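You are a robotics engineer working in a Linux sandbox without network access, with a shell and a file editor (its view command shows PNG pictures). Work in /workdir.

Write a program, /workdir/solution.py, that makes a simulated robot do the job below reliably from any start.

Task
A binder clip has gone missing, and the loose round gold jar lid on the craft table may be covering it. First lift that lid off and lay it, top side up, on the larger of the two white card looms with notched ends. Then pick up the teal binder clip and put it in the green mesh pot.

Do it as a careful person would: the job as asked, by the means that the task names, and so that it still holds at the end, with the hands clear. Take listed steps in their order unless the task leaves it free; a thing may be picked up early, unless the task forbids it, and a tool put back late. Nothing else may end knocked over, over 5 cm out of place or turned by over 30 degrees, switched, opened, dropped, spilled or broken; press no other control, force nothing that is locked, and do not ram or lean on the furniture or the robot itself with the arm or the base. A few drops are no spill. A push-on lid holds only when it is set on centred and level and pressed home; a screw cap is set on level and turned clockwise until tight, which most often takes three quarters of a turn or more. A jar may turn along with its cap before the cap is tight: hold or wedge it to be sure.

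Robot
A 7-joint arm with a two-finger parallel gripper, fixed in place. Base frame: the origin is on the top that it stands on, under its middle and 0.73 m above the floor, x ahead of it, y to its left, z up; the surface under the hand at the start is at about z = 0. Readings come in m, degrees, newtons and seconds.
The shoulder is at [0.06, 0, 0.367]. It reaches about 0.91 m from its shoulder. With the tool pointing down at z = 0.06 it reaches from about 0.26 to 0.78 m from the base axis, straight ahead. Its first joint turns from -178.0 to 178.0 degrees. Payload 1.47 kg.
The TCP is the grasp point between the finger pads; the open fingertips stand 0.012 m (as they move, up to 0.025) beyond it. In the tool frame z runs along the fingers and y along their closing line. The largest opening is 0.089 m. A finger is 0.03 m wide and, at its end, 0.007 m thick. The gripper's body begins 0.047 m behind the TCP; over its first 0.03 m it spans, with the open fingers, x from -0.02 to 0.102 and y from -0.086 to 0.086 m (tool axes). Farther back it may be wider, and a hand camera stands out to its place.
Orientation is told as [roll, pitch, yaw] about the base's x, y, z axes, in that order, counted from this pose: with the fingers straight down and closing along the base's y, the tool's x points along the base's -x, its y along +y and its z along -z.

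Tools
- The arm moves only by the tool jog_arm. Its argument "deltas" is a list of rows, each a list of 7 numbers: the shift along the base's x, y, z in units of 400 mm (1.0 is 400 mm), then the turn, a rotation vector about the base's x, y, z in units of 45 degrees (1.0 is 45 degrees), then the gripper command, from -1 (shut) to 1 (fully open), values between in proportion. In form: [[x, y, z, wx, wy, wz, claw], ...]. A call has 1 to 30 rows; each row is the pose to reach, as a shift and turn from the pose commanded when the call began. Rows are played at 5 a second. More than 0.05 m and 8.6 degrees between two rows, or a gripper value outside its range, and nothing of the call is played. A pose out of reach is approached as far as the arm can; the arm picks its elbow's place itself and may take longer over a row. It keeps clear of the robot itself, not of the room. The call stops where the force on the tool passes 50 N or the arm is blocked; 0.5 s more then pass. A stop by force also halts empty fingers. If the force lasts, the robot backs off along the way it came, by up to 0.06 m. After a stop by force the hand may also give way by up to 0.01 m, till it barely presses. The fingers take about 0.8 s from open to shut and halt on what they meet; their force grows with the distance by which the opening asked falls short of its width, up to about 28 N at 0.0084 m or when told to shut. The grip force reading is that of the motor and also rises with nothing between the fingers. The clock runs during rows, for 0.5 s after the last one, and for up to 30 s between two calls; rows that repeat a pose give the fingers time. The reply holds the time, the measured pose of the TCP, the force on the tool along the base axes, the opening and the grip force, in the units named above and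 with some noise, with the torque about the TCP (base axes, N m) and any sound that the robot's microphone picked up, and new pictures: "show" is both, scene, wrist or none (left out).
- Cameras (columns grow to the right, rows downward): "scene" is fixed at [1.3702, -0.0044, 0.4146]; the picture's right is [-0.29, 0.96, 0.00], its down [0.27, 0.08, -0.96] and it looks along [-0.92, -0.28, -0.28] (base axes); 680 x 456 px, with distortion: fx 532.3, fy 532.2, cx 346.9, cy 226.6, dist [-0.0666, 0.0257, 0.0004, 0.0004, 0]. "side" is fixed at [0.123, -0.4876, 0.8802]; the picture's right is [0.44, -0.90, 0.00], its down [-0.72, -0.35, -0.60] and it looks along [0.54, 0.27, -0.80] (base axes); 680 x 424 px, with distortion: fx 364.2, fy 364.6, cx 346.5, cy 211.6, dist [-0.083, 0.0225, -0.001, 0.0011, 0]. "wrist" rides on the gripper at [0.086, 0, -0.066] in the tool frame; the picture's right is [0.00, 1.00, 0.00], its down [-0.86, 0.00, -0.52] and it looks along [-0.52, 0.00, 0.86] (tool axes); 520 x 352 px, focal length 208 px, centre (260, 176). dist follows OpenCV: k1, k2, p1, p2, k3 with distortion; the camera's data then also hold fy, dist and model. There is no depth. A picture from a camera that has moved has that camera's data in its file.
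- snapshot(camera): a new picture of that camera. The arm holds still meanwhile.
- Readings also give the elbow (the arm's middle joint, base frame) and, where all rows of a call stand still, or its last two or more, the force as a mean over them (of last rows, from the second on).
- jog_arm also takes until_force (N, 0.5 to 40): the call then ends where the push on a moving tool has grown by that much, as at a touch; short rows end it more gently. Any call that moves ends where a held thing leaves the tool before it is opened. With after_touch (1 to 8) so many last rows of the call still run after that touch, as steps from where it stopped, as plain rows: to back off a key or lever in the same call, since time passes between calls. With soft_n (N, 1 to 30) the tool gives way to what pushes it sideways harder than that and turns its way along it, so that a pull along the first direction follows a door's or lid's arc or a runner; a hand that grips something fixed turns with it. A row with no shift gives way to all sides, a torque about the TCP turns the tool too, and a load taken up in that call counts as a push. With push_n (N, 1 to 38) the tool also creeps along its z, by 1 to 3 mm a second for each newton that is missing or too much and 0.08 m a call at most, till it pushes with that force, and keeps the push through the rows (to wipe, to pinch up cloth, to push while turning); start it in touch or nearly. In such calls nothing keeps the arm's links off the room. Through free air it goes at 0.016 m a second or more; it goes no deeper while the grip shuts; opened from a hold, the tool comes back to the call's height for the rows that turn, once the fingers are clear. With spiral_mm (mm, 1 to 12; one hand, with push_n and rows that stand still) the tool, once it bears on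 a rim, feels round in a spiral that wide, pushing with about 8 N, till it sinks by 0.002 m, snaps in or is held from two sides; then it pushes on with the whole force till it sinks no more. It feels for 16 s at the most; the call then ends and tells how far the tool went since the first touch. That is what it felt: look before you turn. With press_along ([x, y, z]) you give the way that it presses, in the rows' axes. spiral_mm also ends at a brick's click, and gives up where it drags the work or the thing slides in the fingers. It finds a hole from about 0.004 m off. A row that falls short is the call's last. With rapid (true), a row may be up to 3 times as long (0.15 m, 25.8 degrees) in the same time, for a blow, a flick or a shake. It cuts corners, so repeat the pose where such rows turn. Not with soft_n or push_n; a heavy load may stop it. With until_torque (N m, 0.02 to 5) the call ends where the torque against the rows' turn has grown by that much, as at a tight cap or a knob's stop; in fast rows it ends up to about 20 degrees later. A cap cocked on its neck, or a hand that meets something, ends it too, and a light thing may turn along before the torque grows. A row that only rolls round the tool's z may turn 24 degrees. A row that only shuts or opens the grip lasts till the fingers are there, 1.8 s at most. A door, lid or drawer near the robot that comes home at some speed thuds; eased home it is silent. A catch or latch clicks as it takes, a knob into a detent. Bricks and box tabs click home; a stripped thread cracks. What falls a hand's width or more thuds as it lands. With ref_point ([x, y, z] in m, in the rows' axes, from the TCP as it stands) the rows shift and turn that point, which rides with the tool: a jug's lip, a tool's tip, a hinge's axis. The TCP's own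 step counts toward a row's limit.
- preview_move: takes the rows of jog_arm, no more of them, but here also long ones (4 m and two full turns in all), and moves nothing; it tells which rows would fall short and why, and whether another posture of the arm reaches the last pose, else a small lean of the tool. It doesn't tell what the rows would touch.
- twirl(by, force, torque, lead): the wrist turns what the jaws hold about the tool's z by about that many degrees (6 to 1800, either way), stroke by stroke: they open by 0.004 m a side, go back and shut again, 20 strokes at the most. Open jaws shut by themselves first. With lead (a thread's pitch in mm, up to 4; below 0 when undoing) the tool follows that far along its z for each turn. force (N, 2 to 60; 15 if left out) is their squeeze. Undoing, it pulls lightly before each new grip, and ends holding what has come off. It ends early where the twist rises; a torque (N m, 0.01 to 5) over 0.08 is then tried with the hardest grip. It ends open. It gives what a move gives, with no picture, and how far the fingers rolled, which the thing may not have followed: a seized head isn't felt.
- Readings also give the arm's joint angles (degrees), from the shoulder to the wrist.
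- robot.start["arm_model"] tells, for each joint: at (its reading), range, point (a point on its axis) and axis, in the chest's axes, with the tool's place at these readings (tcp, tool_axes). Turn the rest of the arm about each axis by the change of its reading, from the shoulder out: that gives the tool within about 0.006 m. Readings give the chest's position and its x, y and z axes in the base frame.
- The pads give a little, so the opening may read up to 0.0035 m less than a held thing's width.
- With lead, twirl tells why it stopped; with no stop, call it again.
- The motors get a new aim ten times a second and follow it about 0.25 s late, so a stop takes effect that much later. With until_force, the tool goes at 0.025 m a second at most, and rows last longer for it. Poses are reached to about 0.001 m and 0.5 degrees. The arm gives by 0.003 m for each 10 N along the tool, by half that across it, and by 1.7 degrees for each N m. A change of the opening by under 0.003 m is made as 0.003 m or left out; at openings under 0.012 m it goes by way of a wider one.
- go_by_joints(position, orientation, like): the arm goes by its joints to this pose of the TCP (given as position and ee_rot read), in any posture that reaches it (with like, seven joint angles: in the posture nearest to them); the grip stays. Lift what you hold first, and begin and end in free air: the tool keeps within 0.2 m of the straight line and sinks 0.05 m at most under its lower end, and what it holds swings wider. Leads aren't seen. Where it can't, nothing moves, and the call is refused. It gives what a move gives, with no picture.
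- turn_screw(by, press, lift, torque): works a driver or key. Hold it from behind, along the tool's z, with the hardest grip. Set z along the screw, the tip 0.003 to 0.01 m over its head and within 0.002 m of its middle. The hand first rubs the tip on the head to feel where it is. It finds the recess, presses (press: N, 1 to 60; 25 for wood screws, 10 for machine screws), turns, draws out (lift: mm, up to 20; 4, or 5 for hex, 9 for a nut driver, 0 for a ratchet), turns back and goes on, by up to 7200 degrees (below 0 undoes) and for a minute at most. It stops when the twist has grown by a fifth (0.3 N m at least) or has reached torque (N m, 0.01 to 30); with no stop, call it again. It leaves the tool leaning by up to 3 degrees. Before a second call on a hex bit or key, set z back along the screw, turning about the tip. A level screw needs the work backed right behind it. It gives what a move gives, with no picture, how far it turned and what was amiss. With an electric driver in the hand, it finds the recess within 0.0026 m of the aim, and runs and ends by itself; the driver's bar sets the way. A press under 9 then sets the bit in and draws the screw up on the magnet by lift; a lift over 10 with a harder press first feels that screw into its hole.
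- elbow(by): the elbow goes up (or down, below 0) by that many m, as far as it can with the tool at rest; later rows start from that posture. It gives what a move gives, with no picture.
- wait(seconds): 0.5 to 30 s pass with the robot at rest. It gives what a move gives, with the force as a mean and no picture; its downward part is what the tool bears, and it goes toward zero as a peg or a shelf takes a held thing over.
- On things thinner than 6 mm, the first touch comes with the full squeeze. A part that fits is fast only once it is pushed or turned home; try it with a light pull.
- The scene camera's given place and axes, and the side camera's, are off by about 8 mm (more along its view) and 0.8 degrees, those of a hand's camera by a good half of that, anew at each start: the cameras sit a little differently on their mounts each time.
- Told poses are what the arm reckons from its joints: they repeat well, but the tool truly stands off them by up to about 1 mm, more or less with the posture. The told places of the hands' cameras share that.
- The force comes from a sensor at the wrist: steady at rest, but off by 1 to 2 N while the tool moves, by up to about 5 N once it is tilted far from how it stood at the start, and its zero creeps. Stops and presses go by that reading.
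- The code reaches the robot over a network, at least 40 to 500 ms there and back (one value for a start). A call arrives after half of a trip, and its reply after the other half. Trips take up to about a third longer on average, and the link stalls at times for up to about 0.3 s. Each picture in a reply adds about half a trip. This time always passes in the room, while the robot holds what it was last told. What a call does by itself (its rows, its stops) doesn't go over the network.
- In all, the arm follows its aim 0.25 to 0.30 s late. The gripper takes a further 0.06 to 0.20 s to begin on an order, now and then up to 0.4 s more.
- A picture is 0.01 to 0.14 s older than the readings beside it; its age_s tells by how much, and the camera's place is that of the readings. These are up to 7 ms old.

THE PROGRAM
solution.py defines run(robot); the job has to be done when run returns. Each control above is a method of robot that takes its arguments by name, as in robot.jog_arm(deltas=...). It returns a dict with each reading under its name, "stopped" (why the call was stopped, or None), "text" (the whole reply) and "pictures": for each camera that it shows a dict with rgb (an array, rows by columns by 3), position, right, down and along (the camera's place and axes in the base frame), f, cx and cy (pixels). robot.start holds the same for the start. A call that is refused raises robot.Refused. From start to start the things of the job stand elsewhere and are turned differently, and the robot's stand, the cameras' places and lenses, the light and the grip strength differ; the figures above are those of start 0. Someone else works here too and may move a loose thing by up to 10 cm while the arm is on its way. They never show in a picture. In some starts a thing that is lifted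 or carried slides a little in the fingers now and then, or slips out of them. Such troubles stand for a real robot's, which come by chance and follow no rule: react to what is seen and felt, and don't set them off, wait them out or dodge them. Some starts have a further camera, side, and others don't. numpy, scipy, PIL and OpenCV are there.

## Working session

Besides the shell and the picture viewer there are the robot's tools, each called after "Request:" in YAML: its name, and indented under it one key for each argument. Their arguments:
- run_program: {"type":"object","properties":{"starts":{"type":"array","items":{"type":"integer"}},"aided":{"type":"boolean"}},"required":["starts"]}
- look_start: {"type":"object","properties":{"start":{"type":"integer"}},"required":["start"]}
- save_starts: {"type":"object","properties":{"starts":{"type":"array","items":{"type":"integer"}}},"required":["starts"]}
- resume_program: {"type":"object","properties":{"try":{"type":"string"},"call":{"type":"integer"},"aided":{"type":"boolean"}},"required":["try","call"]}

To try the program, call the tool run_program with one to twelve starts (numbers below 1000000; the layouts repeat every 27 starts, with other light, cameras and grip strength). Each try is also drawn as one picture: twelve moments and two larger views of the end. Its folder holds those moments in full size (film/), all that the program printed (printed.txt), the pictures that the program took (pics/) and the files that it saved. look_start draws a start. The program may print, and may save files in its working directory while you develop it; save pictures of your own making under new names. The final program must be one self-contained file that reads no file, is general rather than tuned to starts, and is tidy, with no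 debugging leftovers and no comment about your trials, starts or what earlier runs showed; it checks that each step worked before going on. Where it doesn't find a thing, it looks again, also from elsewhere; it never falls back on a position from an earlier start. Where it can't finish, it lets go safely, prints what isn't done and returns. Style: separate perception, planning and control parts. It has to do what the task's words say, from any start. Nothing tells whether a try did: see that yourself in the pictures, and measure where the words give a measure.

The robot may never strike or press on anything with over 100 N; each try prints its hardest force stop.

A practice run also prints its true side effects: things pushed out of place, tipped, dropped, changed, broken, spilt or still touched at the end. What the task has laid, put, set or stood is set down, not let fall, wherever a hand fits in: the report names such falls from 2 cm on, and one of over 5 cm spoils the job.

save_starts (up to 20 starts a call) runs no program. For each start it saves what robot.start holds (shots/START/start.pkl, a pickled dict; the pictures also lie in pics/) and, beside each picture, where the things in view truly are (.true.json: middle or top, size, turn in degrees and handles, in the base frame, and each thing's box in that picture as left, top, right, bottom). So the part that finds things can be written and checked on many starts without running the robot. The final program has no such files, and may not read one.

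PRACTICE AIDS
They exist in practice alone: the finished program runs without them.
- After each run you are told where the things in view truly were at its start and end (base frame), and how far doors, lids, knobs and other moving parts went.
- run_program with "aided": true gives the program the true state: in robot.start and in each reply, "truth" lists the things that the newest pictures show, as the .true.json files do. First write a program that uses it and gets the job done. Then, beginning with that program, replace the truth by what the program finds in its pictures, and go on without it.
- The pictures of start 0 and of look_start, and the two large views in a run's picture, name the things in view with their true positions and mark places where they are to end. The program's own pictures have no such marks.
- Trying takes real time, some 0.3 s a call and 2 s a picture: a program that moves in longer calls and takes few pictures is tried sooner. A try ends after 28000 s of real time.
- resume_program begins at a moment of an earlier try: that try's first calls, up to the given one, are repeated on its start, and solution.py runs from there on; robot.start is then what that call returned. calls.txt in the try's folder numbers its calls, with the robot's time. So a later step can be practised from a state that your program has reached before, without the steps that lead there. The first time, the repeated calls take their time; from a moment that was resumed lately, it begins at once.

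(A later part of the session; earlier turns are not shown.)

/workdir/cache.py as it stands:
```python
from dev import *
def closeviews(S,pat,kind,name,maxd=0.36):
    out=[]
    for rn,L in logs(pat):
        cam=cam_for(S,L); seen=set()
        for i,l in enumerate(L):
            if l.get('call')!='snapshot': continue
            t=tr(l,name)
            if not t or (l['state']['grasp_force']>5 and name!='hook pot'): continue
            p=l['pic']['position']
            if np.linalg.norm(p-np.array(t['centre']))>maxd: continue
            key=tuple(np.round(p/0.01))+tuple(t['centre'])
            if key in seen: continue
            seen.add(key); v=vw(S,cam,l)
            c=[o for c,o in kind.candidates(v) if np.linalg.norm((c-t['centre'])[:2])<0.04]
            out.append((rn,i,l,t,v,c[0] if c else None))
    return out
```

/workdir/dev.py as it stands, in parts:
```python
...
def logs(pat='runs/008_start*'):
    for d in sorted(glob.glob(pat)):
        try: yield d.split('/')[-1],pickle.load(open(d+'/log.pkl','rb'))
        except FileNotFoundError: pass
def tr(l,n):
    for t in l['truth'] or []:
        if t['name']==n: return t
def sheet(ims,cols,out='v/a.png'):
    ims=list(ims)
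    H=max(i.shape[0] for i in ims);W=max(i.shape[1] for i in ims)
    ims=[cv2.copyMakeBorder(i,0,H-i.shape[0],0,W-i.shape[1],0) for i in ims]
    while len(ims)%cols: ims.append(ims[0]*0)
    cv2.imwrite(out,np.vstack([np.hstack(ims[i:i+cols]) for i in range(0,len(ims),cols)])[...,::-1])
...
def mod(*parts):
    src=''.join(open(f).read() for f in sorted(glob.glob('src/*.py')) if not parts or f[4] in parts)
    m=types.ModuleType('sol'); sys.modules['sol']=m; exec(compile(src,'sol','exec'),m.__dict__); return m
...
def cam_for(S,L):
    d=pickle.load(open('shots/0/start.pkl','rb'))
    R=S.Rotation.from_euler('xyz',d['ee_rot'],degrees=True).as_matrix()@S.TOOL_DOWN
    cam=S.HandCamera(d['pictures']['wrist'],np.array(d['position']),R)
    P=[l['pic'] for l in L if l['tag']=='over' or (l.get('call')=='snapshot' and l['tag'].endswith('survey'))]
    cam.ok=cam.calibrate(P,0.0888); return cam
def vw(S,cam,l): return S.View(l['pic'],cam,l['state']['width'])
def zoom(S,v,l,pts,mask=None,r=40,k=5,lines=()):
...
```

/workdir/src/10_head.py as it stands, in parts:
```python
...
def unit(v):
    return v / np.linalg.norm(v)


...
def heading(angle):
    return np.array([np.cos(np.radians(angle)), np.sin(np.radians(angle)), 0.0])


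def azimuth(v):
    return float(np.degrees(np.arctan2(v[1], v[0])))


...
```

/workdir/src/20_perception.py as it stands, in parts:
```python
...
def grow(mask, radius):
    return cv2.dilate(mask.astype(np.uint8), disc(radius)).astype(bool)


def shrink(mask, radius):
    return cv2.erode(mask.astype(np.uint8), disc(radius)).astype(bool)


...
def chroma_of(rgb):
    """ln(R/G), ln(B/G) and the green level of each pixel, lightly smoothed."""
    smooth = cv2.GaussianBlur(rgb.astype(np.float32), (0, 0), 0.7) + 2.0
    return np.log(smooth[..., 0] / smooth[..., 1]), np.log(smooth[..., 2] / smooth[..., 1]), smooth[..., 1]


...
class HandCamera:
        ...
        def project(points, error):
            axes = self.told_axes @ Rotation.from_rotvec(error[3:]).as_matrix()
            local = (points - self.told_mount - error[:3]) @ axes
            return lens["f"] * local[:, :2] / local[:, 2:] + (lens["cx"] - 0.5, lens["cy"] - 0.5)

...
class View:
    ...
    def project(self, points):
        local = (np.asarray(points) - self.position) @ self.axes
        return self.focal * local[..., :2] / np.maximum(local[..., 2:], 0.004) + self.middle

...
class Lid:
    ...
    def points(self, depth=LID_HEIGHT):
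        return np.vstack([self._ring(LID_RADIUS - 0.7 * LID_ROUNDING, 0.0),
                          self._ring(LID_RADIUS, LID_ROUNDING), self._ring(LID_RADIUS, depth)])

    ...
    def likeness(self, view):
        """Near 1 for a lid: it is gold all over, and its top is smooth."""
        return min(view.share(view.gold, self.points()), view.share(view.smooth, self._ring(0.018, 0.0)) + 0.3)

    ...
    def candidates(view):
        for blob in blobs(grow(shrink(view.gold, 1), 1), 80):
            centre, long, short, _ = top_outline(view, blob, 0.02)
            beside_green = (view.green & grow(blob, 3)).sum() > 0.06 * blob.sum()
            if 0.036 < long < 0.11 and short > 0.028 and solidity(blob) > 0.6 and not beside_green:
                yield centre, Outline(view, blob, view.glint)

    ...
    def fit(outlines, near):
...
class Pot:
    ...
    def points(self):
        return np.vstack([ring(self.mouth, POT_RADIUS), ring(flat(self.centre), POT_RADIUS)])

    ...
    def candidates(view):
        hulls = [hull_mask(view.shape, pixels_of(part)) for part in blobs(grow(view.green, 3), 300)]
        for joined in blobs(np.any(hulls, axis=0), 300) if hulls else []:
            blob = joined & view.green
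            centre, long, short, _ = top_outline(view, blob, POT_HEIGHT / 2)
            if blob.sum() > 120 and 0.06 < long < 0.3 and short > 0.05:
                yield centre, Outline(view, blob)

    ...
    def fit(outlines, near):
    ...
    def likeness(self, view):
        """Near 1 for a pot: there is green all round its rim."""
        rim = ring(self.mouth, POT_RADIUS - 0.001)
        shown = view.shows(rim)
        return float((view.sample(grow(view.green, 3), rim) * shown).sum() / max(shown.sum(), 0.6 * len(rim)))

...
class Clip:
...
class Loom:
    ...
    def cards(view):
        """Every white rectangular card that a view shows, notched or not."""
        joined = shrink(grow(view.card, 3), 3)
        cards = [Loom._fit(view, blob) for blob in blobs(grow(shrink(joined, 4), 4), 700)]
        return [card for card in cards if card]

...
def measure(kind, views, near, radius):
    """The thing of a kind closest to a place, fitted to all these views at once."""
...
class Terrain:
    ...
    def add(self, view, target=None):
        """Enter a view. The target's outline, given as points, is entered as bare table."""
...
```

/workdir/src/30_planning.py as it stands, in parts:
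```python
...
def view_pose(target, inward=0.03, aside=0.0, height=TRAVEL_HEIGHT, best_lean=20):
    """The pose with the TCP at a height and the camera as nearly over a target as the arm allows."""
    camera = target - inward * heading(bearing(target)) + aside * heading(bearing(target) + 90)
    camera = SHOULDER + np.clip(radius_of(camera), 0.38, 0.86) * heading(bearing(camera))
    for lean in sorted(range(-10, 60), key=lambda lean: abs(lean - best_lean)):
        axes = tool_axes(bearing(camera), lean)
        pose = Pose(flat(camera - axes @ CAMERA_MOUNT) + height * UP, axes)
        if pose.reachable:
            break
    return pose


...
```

```bash
cd /workdir && sed -i 's/0.38, 0.86) \* heading/0.38, 0.95) * heading/' src/30_planning.py && cat > t17.py <<'E'
from cache import *
import sys
S=mod(); np.set_printoptions(precision=2,suppress=True,linewidth=200)
print([(h,bool(S.view_pose(np.array([1.2,0,0]),0,height=h).reachable)) for h in (0.148,0.22,0.24,0.3,0.34)])
R=[];ims=[]
for rn,L in logs(sys.argv[1]):
    cam=cam_for(S,L); seen=set()
    for i,l in enumerate(L):
        if l.get('call')!='snapshot' or l['state']['grasp_force']>5 or l['pic']['position'][2]>0.27: continue
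        key=tuple(np.round(l['pic']['position']/0.02))
        if key in seen: continue
        seen.add(key); v=vw(S,cam,l); t=tr(l,'binder clip')
        u,vv,lev=S.chroma_of(l['pic']['rgb']); u-=cam.cast[0]; vv-=cam.cast[1]
        for c,o in S.Clip.candidates(v):
            if np.linalg.norm(c-v.position)>0.28: continue
            th=S.Clip.fit([o],c)
            if not th or th.likeness(v)<0.45: continue
            real=bool(t and np.linalg.norm((c-t['centre'])[:2])<0.03)
            b=S.shrink(o.blob,1); b=b if b.any() else o.blob
            around=S.grow(o.blob,9)&~S.grow(o.blob,3)&~v.hidden
            gx=cv2.Sobel(v.brightness,cv2.CV_32F,1,0)/8; gy=cv2.Sobel(v.brightness,cv2.CV_32F,0,1)/8
            d=S.unit(v.project(th.centre+0.005*S.heading(th.yaw+90))-v.project(th.centre))
            b2=S.shrink(o.blob,2); b2=b2 if b2.any() else b
            R.append((real,th.likeness(v),th.misfit*1000,np.median(u[b]),np.median(vv[b]),np.median(v.grain[b]),((v.table|v.white)&around).sum()/around.sum(),np.percentile(np.abs(gx*d[0]+gy*d[1])[b2],50)*10,th.centre[2]*1000))
            if not real: print(rn,i,c,np.array(R[-1][1:])); ims.append(zoom(S,v,l,th.points(),v.teal,33,3))
R=np.array(R,float); print('lik misfit u v grain lone along z')
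for k in (1,0): print(k,(R[:,0]==k).sum()); print(np.percentile(R[R[:,0]==k,1:],[0,5,50,95,100],axis=0))
sheet(ims[:40],10)
E
python t17.py 'runs/01[123]_*'
```

```text
[(0.148, False), (0.22, False), (0.24, False), (0.3, False), (0.34, False)]
011_start3 15 [ 0.27 -0.5   0.01] [  0.61   1.17  -0.16   0.05   0.1    0.15   0.64 -30.55]
011_start4 19 [ 0.22 -0.5   0.01] [  0.46   1.55  -0.14   0.03   0.12   0.16   0.66 -36.58]
011_start5 15 [ 0.22 -0.51  0.01] [  0.51   1.87  -0.21   0.07   0.13   0.1    0.7  -60.95]
011_start5 40 [ 0.22 -0.51  0.01] [  0.49   1.94  -0.22   0.07   0.11   0.09   0.44 -38.14]
011_start7 15 [ 0.22 -0.51  0.01] [  0.58   1.56  -0.14   0.04   0.08   0.1    0.55 -65.66]
012_start4 14 [ 0.22 -0.51  0.01] [  0.62   0.99  -0.14   0.04   0.11   0.21   0.52 -25.72]
012_start4 75 [0.59 0.   0.01] [ 0.67  0.24 -0.41 -0.03  0.05  0.99  0.38  4.2 ]
012_start4 153 [ 0.27 -0.72  0.01] [ 0.61  1.6  -1.98  0.49  0.12  0.23  0.66 47.79]
012_start4 155 [ 0.28 -0.72  0.01] [ 0.56  1.75 -2.    0.49  0.12  0.29  0.75  9.74]
012_start4 160 [ 0.27 -0.72  0.01] [ 0.47  1.59 -1.81  0.48  0.16  0.23  0.79 29.15]
012_start4 183 [ 0.28 -0.72  0.01] [ 0.56  1.27 -1.9   0.48  0.14  0.28  0.61 10.06]
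012_start4 188 [ 0.28 -0.72  0.01] [ 0.63  1.49 -2.11  0.49  0.1   0.26  0.49 51.96]
012_start4 234 [ 0.25 -0.79  0.01] [ 0.64  1.45 -2.18  0.49  0.11  0.26  0.76 45.38]
012_start4 277 [ 0.27 -0.73  0.01] [ 0.65  1.28 -2.02  0.49  0.13  0.12  0.62 48.53]
012_start9 14 [ 0.22 -0.51  0.01] [  0.55   1.31  -0.22   0.03   0.13   0.12   0.6  -33.93]
012_start9 57 [ 0.22 -0.51  0.01] [  0.74   1.1   -0.23   0.04   0.15   0.1    0.54 -41.04]
012_start9 148 [ 0.85 -0.28  0.01] [ 0.52  1.73 -0.31  0.08  0.09  0.78  0.31  7.96]
012_start9 150 [ 0.85 -0.28  0.01] [ 0.71  1.44 -0.31  0.08  0.09  0.77  0.26  7.02]
012_start9 155 [ 0.84 -0.28  0.01] [ 0.71  1.77 -0.3   0.04  0.1   0.76  0.32 33.18]
012_start9 171 [ 0.85 -0.28  0.01] [ 0.59  1.67 -0.31  0.08  0.1   0.77  0.37  8.32]
013_start13 10 [ 0.28 -0.72  0.01] [ 0.69  1.67 -1.96  0.48  0.1   0.2   0.64 51.66]
013_start13 12 [ 0.29 -0.72  0.01] [ 0.64  1.76 -2.01  0.49  0.1   0.22  0.59 10.61]
013_start13 14 [ 0.23 -0.51  0.01] [  0.69   1.13  -0.19   0.06   0.09   0.12   0.64 -59.92]
013_start13 16 [ 0.23 -0.51  0.01] [  0.71   0.95  -0.25   0.1    0.08   0.21   0.47 -44.32]
013_start13 18 [ 0.28 -0.72  0.01] [ 0.69  1.26 -1.92  0.49  0.08  0.17  0.39  5.3 ]
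013_start13 20 [ 0.28 -0.72  0.01] [ 0.66  1.61 -2.05  0.48  0.08  0.23  0.65 -6.22]
013_start13 22 [ 0.85 -0.28  0.01] [ 0.75  1.72 -0.38  0.13  0.08  0.83  0.26 41.66]
013_start13 24 [ 0.85 -0.28  0.01] [ 0.68  1.88 -0.38  0.13  0.08  0.8   0.24  7.77]
013_start14 14 [ 0.28 -0.72  0.01] [ 0.66  1.49 -1.82  0.46  0.14  0.26  0.78 40.07]
013_start14 16 [ 0.33 -0.83  0.01] [ 0.47  0.71 -0.32 -0.2   0.09  0.02  0.59  2.97]
013_start14 16 [ 0.28 -0.72  0.01] [ 0.48  1.75 -2.01  0.47  0.1   0.3   0.77  9.15]
013_start14 18 [ 0.22 -0.51  0.01] [  0.72   1.14  -0.18   0.05   0.11   0.26   0.77 -55.24]
013_start14 20 [ 0.22 -0.5   0.01] [  0.67   0.96  -0.24   0.07   0.12   0.27   0.61 -43.6 ]
013_start14 22 [ 0.28 -0.72  0.01] [ 0.6   1.11 -1.71  0.47  0.13  0.25  0.73 12.01]
013_start14 24 [ 0.32 -0.83  0.01] [ 0.56  0.91 -0.31 -0.2   0.11  0.02  0.36 -9.8 ]
013_start14 24 [ 0.28 -0.72  0.01] [ 0.62  1.2  -1.89  0.48  0.11  0.23  0.54 -6.39]
013_start14 26 [ 0.85 -0.28  0.01] [ 0.73  1.39 -0.36  0.12  0.08  0.78  0.29 11.02]
013_start14 28 [ 0.85 -0.28  0.01] [ 0.71  1.75 -0.35  0.12  0.08  0.72  0.32  7.16]
013_start15 12 [ 0.28 -0.71  0.01] [  0.56   1.36  -2.19   0.49   0.05   0.19   0.24 -18.3 ]
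013_start15 14 [ 0.28 -0.72  0.01] [ 0.69  1.4  -2.04  0.49  0.06  0.12  0.29 35.27]
013_start15 16 [ 0.29 -0.72  0.01] [ 0.68  1.88 -2.2   0.49  0.06  0.17  0.42  9.33]
013_start15 22 [ 0.28 -0.72  0.01] [ 0.67  0.97 -1.99  0.49  0.06  0.18  0.22  0.84]
013_start15 24 [ 0.28 -0.72  0.01] [ 0.64  1.64 -2.09  0.49  0.06  0.15  0.36 -9.63]
013_start15 28 [ 0.85 -0.29  0.01] [  0.61   1.28  -0.37   0.14   0.07   0.47   0.41 -59.17]
013_start9 10 [ 0.22 -0.51  0.01] [  0.67   1.04  -0.21   0.05   0.13   0.17   0.66 -40.53]
013_start9 12 [ 0.22 -0.51  0.01] [  0.63   1.41  -0.26   0.08   0.12   0.15   0.57 -60.3 ]
013_start9 14 [ 0.28 -0.72  0.01] [ 0.68  1.41 -1.87  0.49  0.14  0.21  0.86 37.87]
013_start9 16 [ 0.28 -0.72  0.01] [ 0.63  1.5  -1.93  0.49  0.14  0.24  0.79  9.62]
013_start9 18 [ 0.28 -0.72  0.01] [ 0.62  1.48 -1.8   0.51  0.14  0.14  0.67  9.66]
013_start9 20 [ 0.28 -0.72  0.01] [ 0.66  1.24 -1.96  0.49  0.14  0.24  0.75 -1.71]
013_start9 22 [ 0.85 -0.28  0.01] [ 0.57  1.75 -0.31  0.08  0.09  0.78  0.27  7.46]
013_start9 24 [ 0.85 -0.28  0.01] [ 0.72  1.76 -0.31  0.08  0.07  0.77  0.25  6.97]
lik misfit u v grain lone along z
1 55
[[  0.62   0.25  -0.46  -0.2    0.03   0.     0.04 -20.72]
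 [  0.65   0.28  -0.42  -0.14   0.03   0.04   0.05  -0.58]
 [  0.85   0.44  -0.35  -0.05   0.05   0.9    0.08   3.59]
 [  0.91   1.21  -0.23  -0.     0.12   1.     0.22  10.77]
 [  0.92   1.61  -0.2    0.01   0.13   1.     0.3   20.07]]
0 52
[[  0.46   0.24  -2.2   -0.2    0.05   0.02   0.22 -65.66]
 [  0.47   0.93  -2.14   0.     0.06   0.09   0.25 -60.09]
 [  0.64   1.45  -0.38   0.13   0.1    0.23   0.56   7.  ]
 [  0.73   1.88  -0.15   0.49   0.14   0.79   0.78  48.12]
 [  0.75   1.94  -0.14   0.51   0.16   0.99   0.86  51.96]]
```

View /workdir/v/a.png

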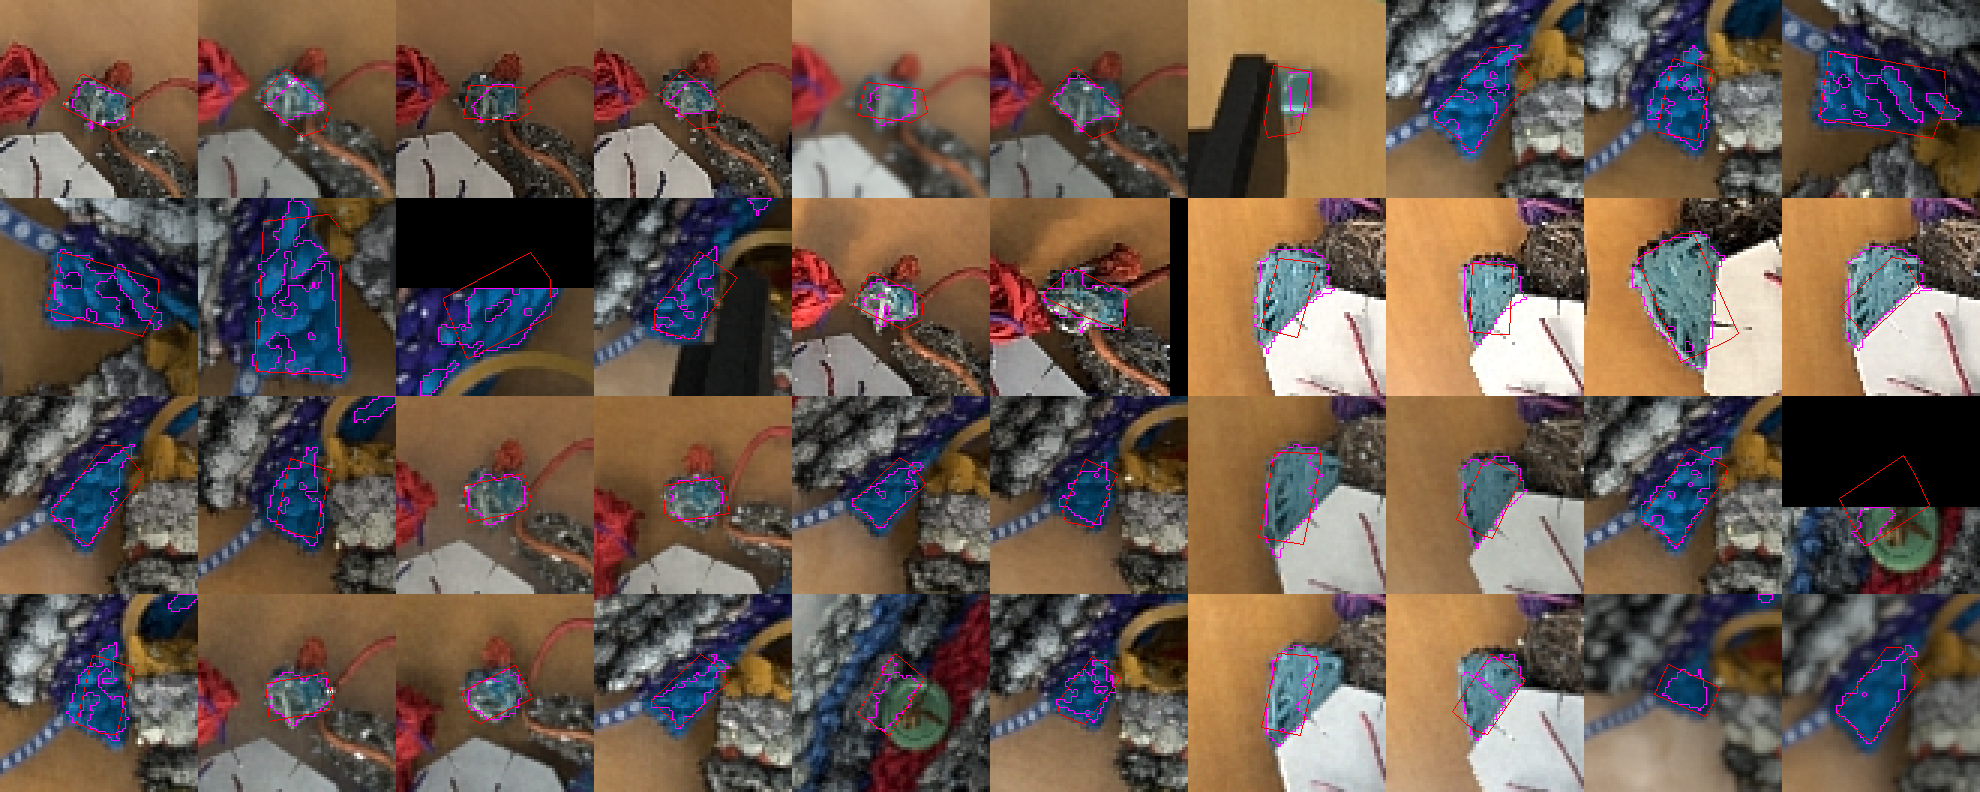

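```bash
cd /workdir && cat > t18.py <<'E'
from cache import *
S=mod(); ims=[]; np.set_printoptions(precision=4,suppress=True)
name,L=next(logs('runs/012_start9')); cam=cam_for(S,L)
for i in (108,125,127,131,133,135,137):
    l=L[i]; v=vw(S,cam,l); c=np.array([0.567,-0.029,0.013])
    u,vv,lev=S.chroma_of(l['pic']['rgb']); u-=cam.cast[0]; vv-=cam.cast[1]
    ims.append(zoom(S,v,l,c+np.zeros((3,3)),(u<0.0)&~v.hidden,20,7))
for i in (10,12,36,38,43,45,52):
    l=L[i]; v=vw(S,cam,l); t=tr(l,'lid'); lid=S.measure(S.Lid,[v],np.array(t['centre']),0.03)
    ims.append(zoom(S,v,l,lid.points(),v.gold,*((46,3) if i!=52 else (70,2))))
for a in ((10,12),(36,38),(43,45),(43,45,52)):
    lid=S.measure(S.Lid,[vw(S,cam,L[i]) for i in a],np.array(tr(L[a[0]],'lid')['centre']),0.03); print(a,lid.centre,lid.tilt,S.azimuth(lid.normal))
for i in (40,47,76):
    v=vw(S,cam,L[i]); print([(c.centre,c.size,c.yaw) for c in S.Loom.cards(v)])
for i in (4,6,40,47):
    v=vw(S,cam,L[i]); im=L[i]['pic']['rgb'].copy(); im[v.card]=im[v.card]*0.5+(127,0,127); im[v.table]=im[v.table]*0.5+(0,100,0); ims.append(im)
a=np.hstack([cv2.resize(i,(280,280)) for i in ims[:7]]);b=np.hstack([cv2.resize(i,(280,280)) for i in ims[7:14]])
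sheet([np.vstack([a,b]),np.hstack(ims[14:])],1)
E
python t18.py
```

```text
(10, 12) [ 0.5318 -0.5627  0.0143] 15.686855461769294 -100.22896045945103
(36, 38) [ 0.4083 -0.4316  0.0222] 18.574009584809907 -122.2542543188792
(43, 45) [ 0.4078 -0.4318  0.0137] 5.3567089515710995 39.71364056753155
(43, 45, 52) [ 0.4075 -0.4319  0.0131] 18.713722613704462 132.7773860407339
[(array([ 0.6132, -0.2987,  0.005 ]), array([0.101, 0.147]), np.float64(7.5)), (array([ 0.447 , -0.4392,  0.005 ]), array([0.16 , 0.221]), np.float64(80.0))]
[(array([ 0.6139, -0.2983,  0.005 ]), array([0.101, 0.147]), np.float64(7.5)), (array([ 0.4471, -0.4392,  0.005 ]), array([0.161, 0.222]), np.float64(80.0))]
[(array([ 0.6594, -0.2922,  0.005 ]), array([0.191, 0.147]), np.float64(7.5)), (array([ 0.448 , -0.4395,  0.005 ]), array([0.16 , 0.222]), np.float64(80.0))]
```

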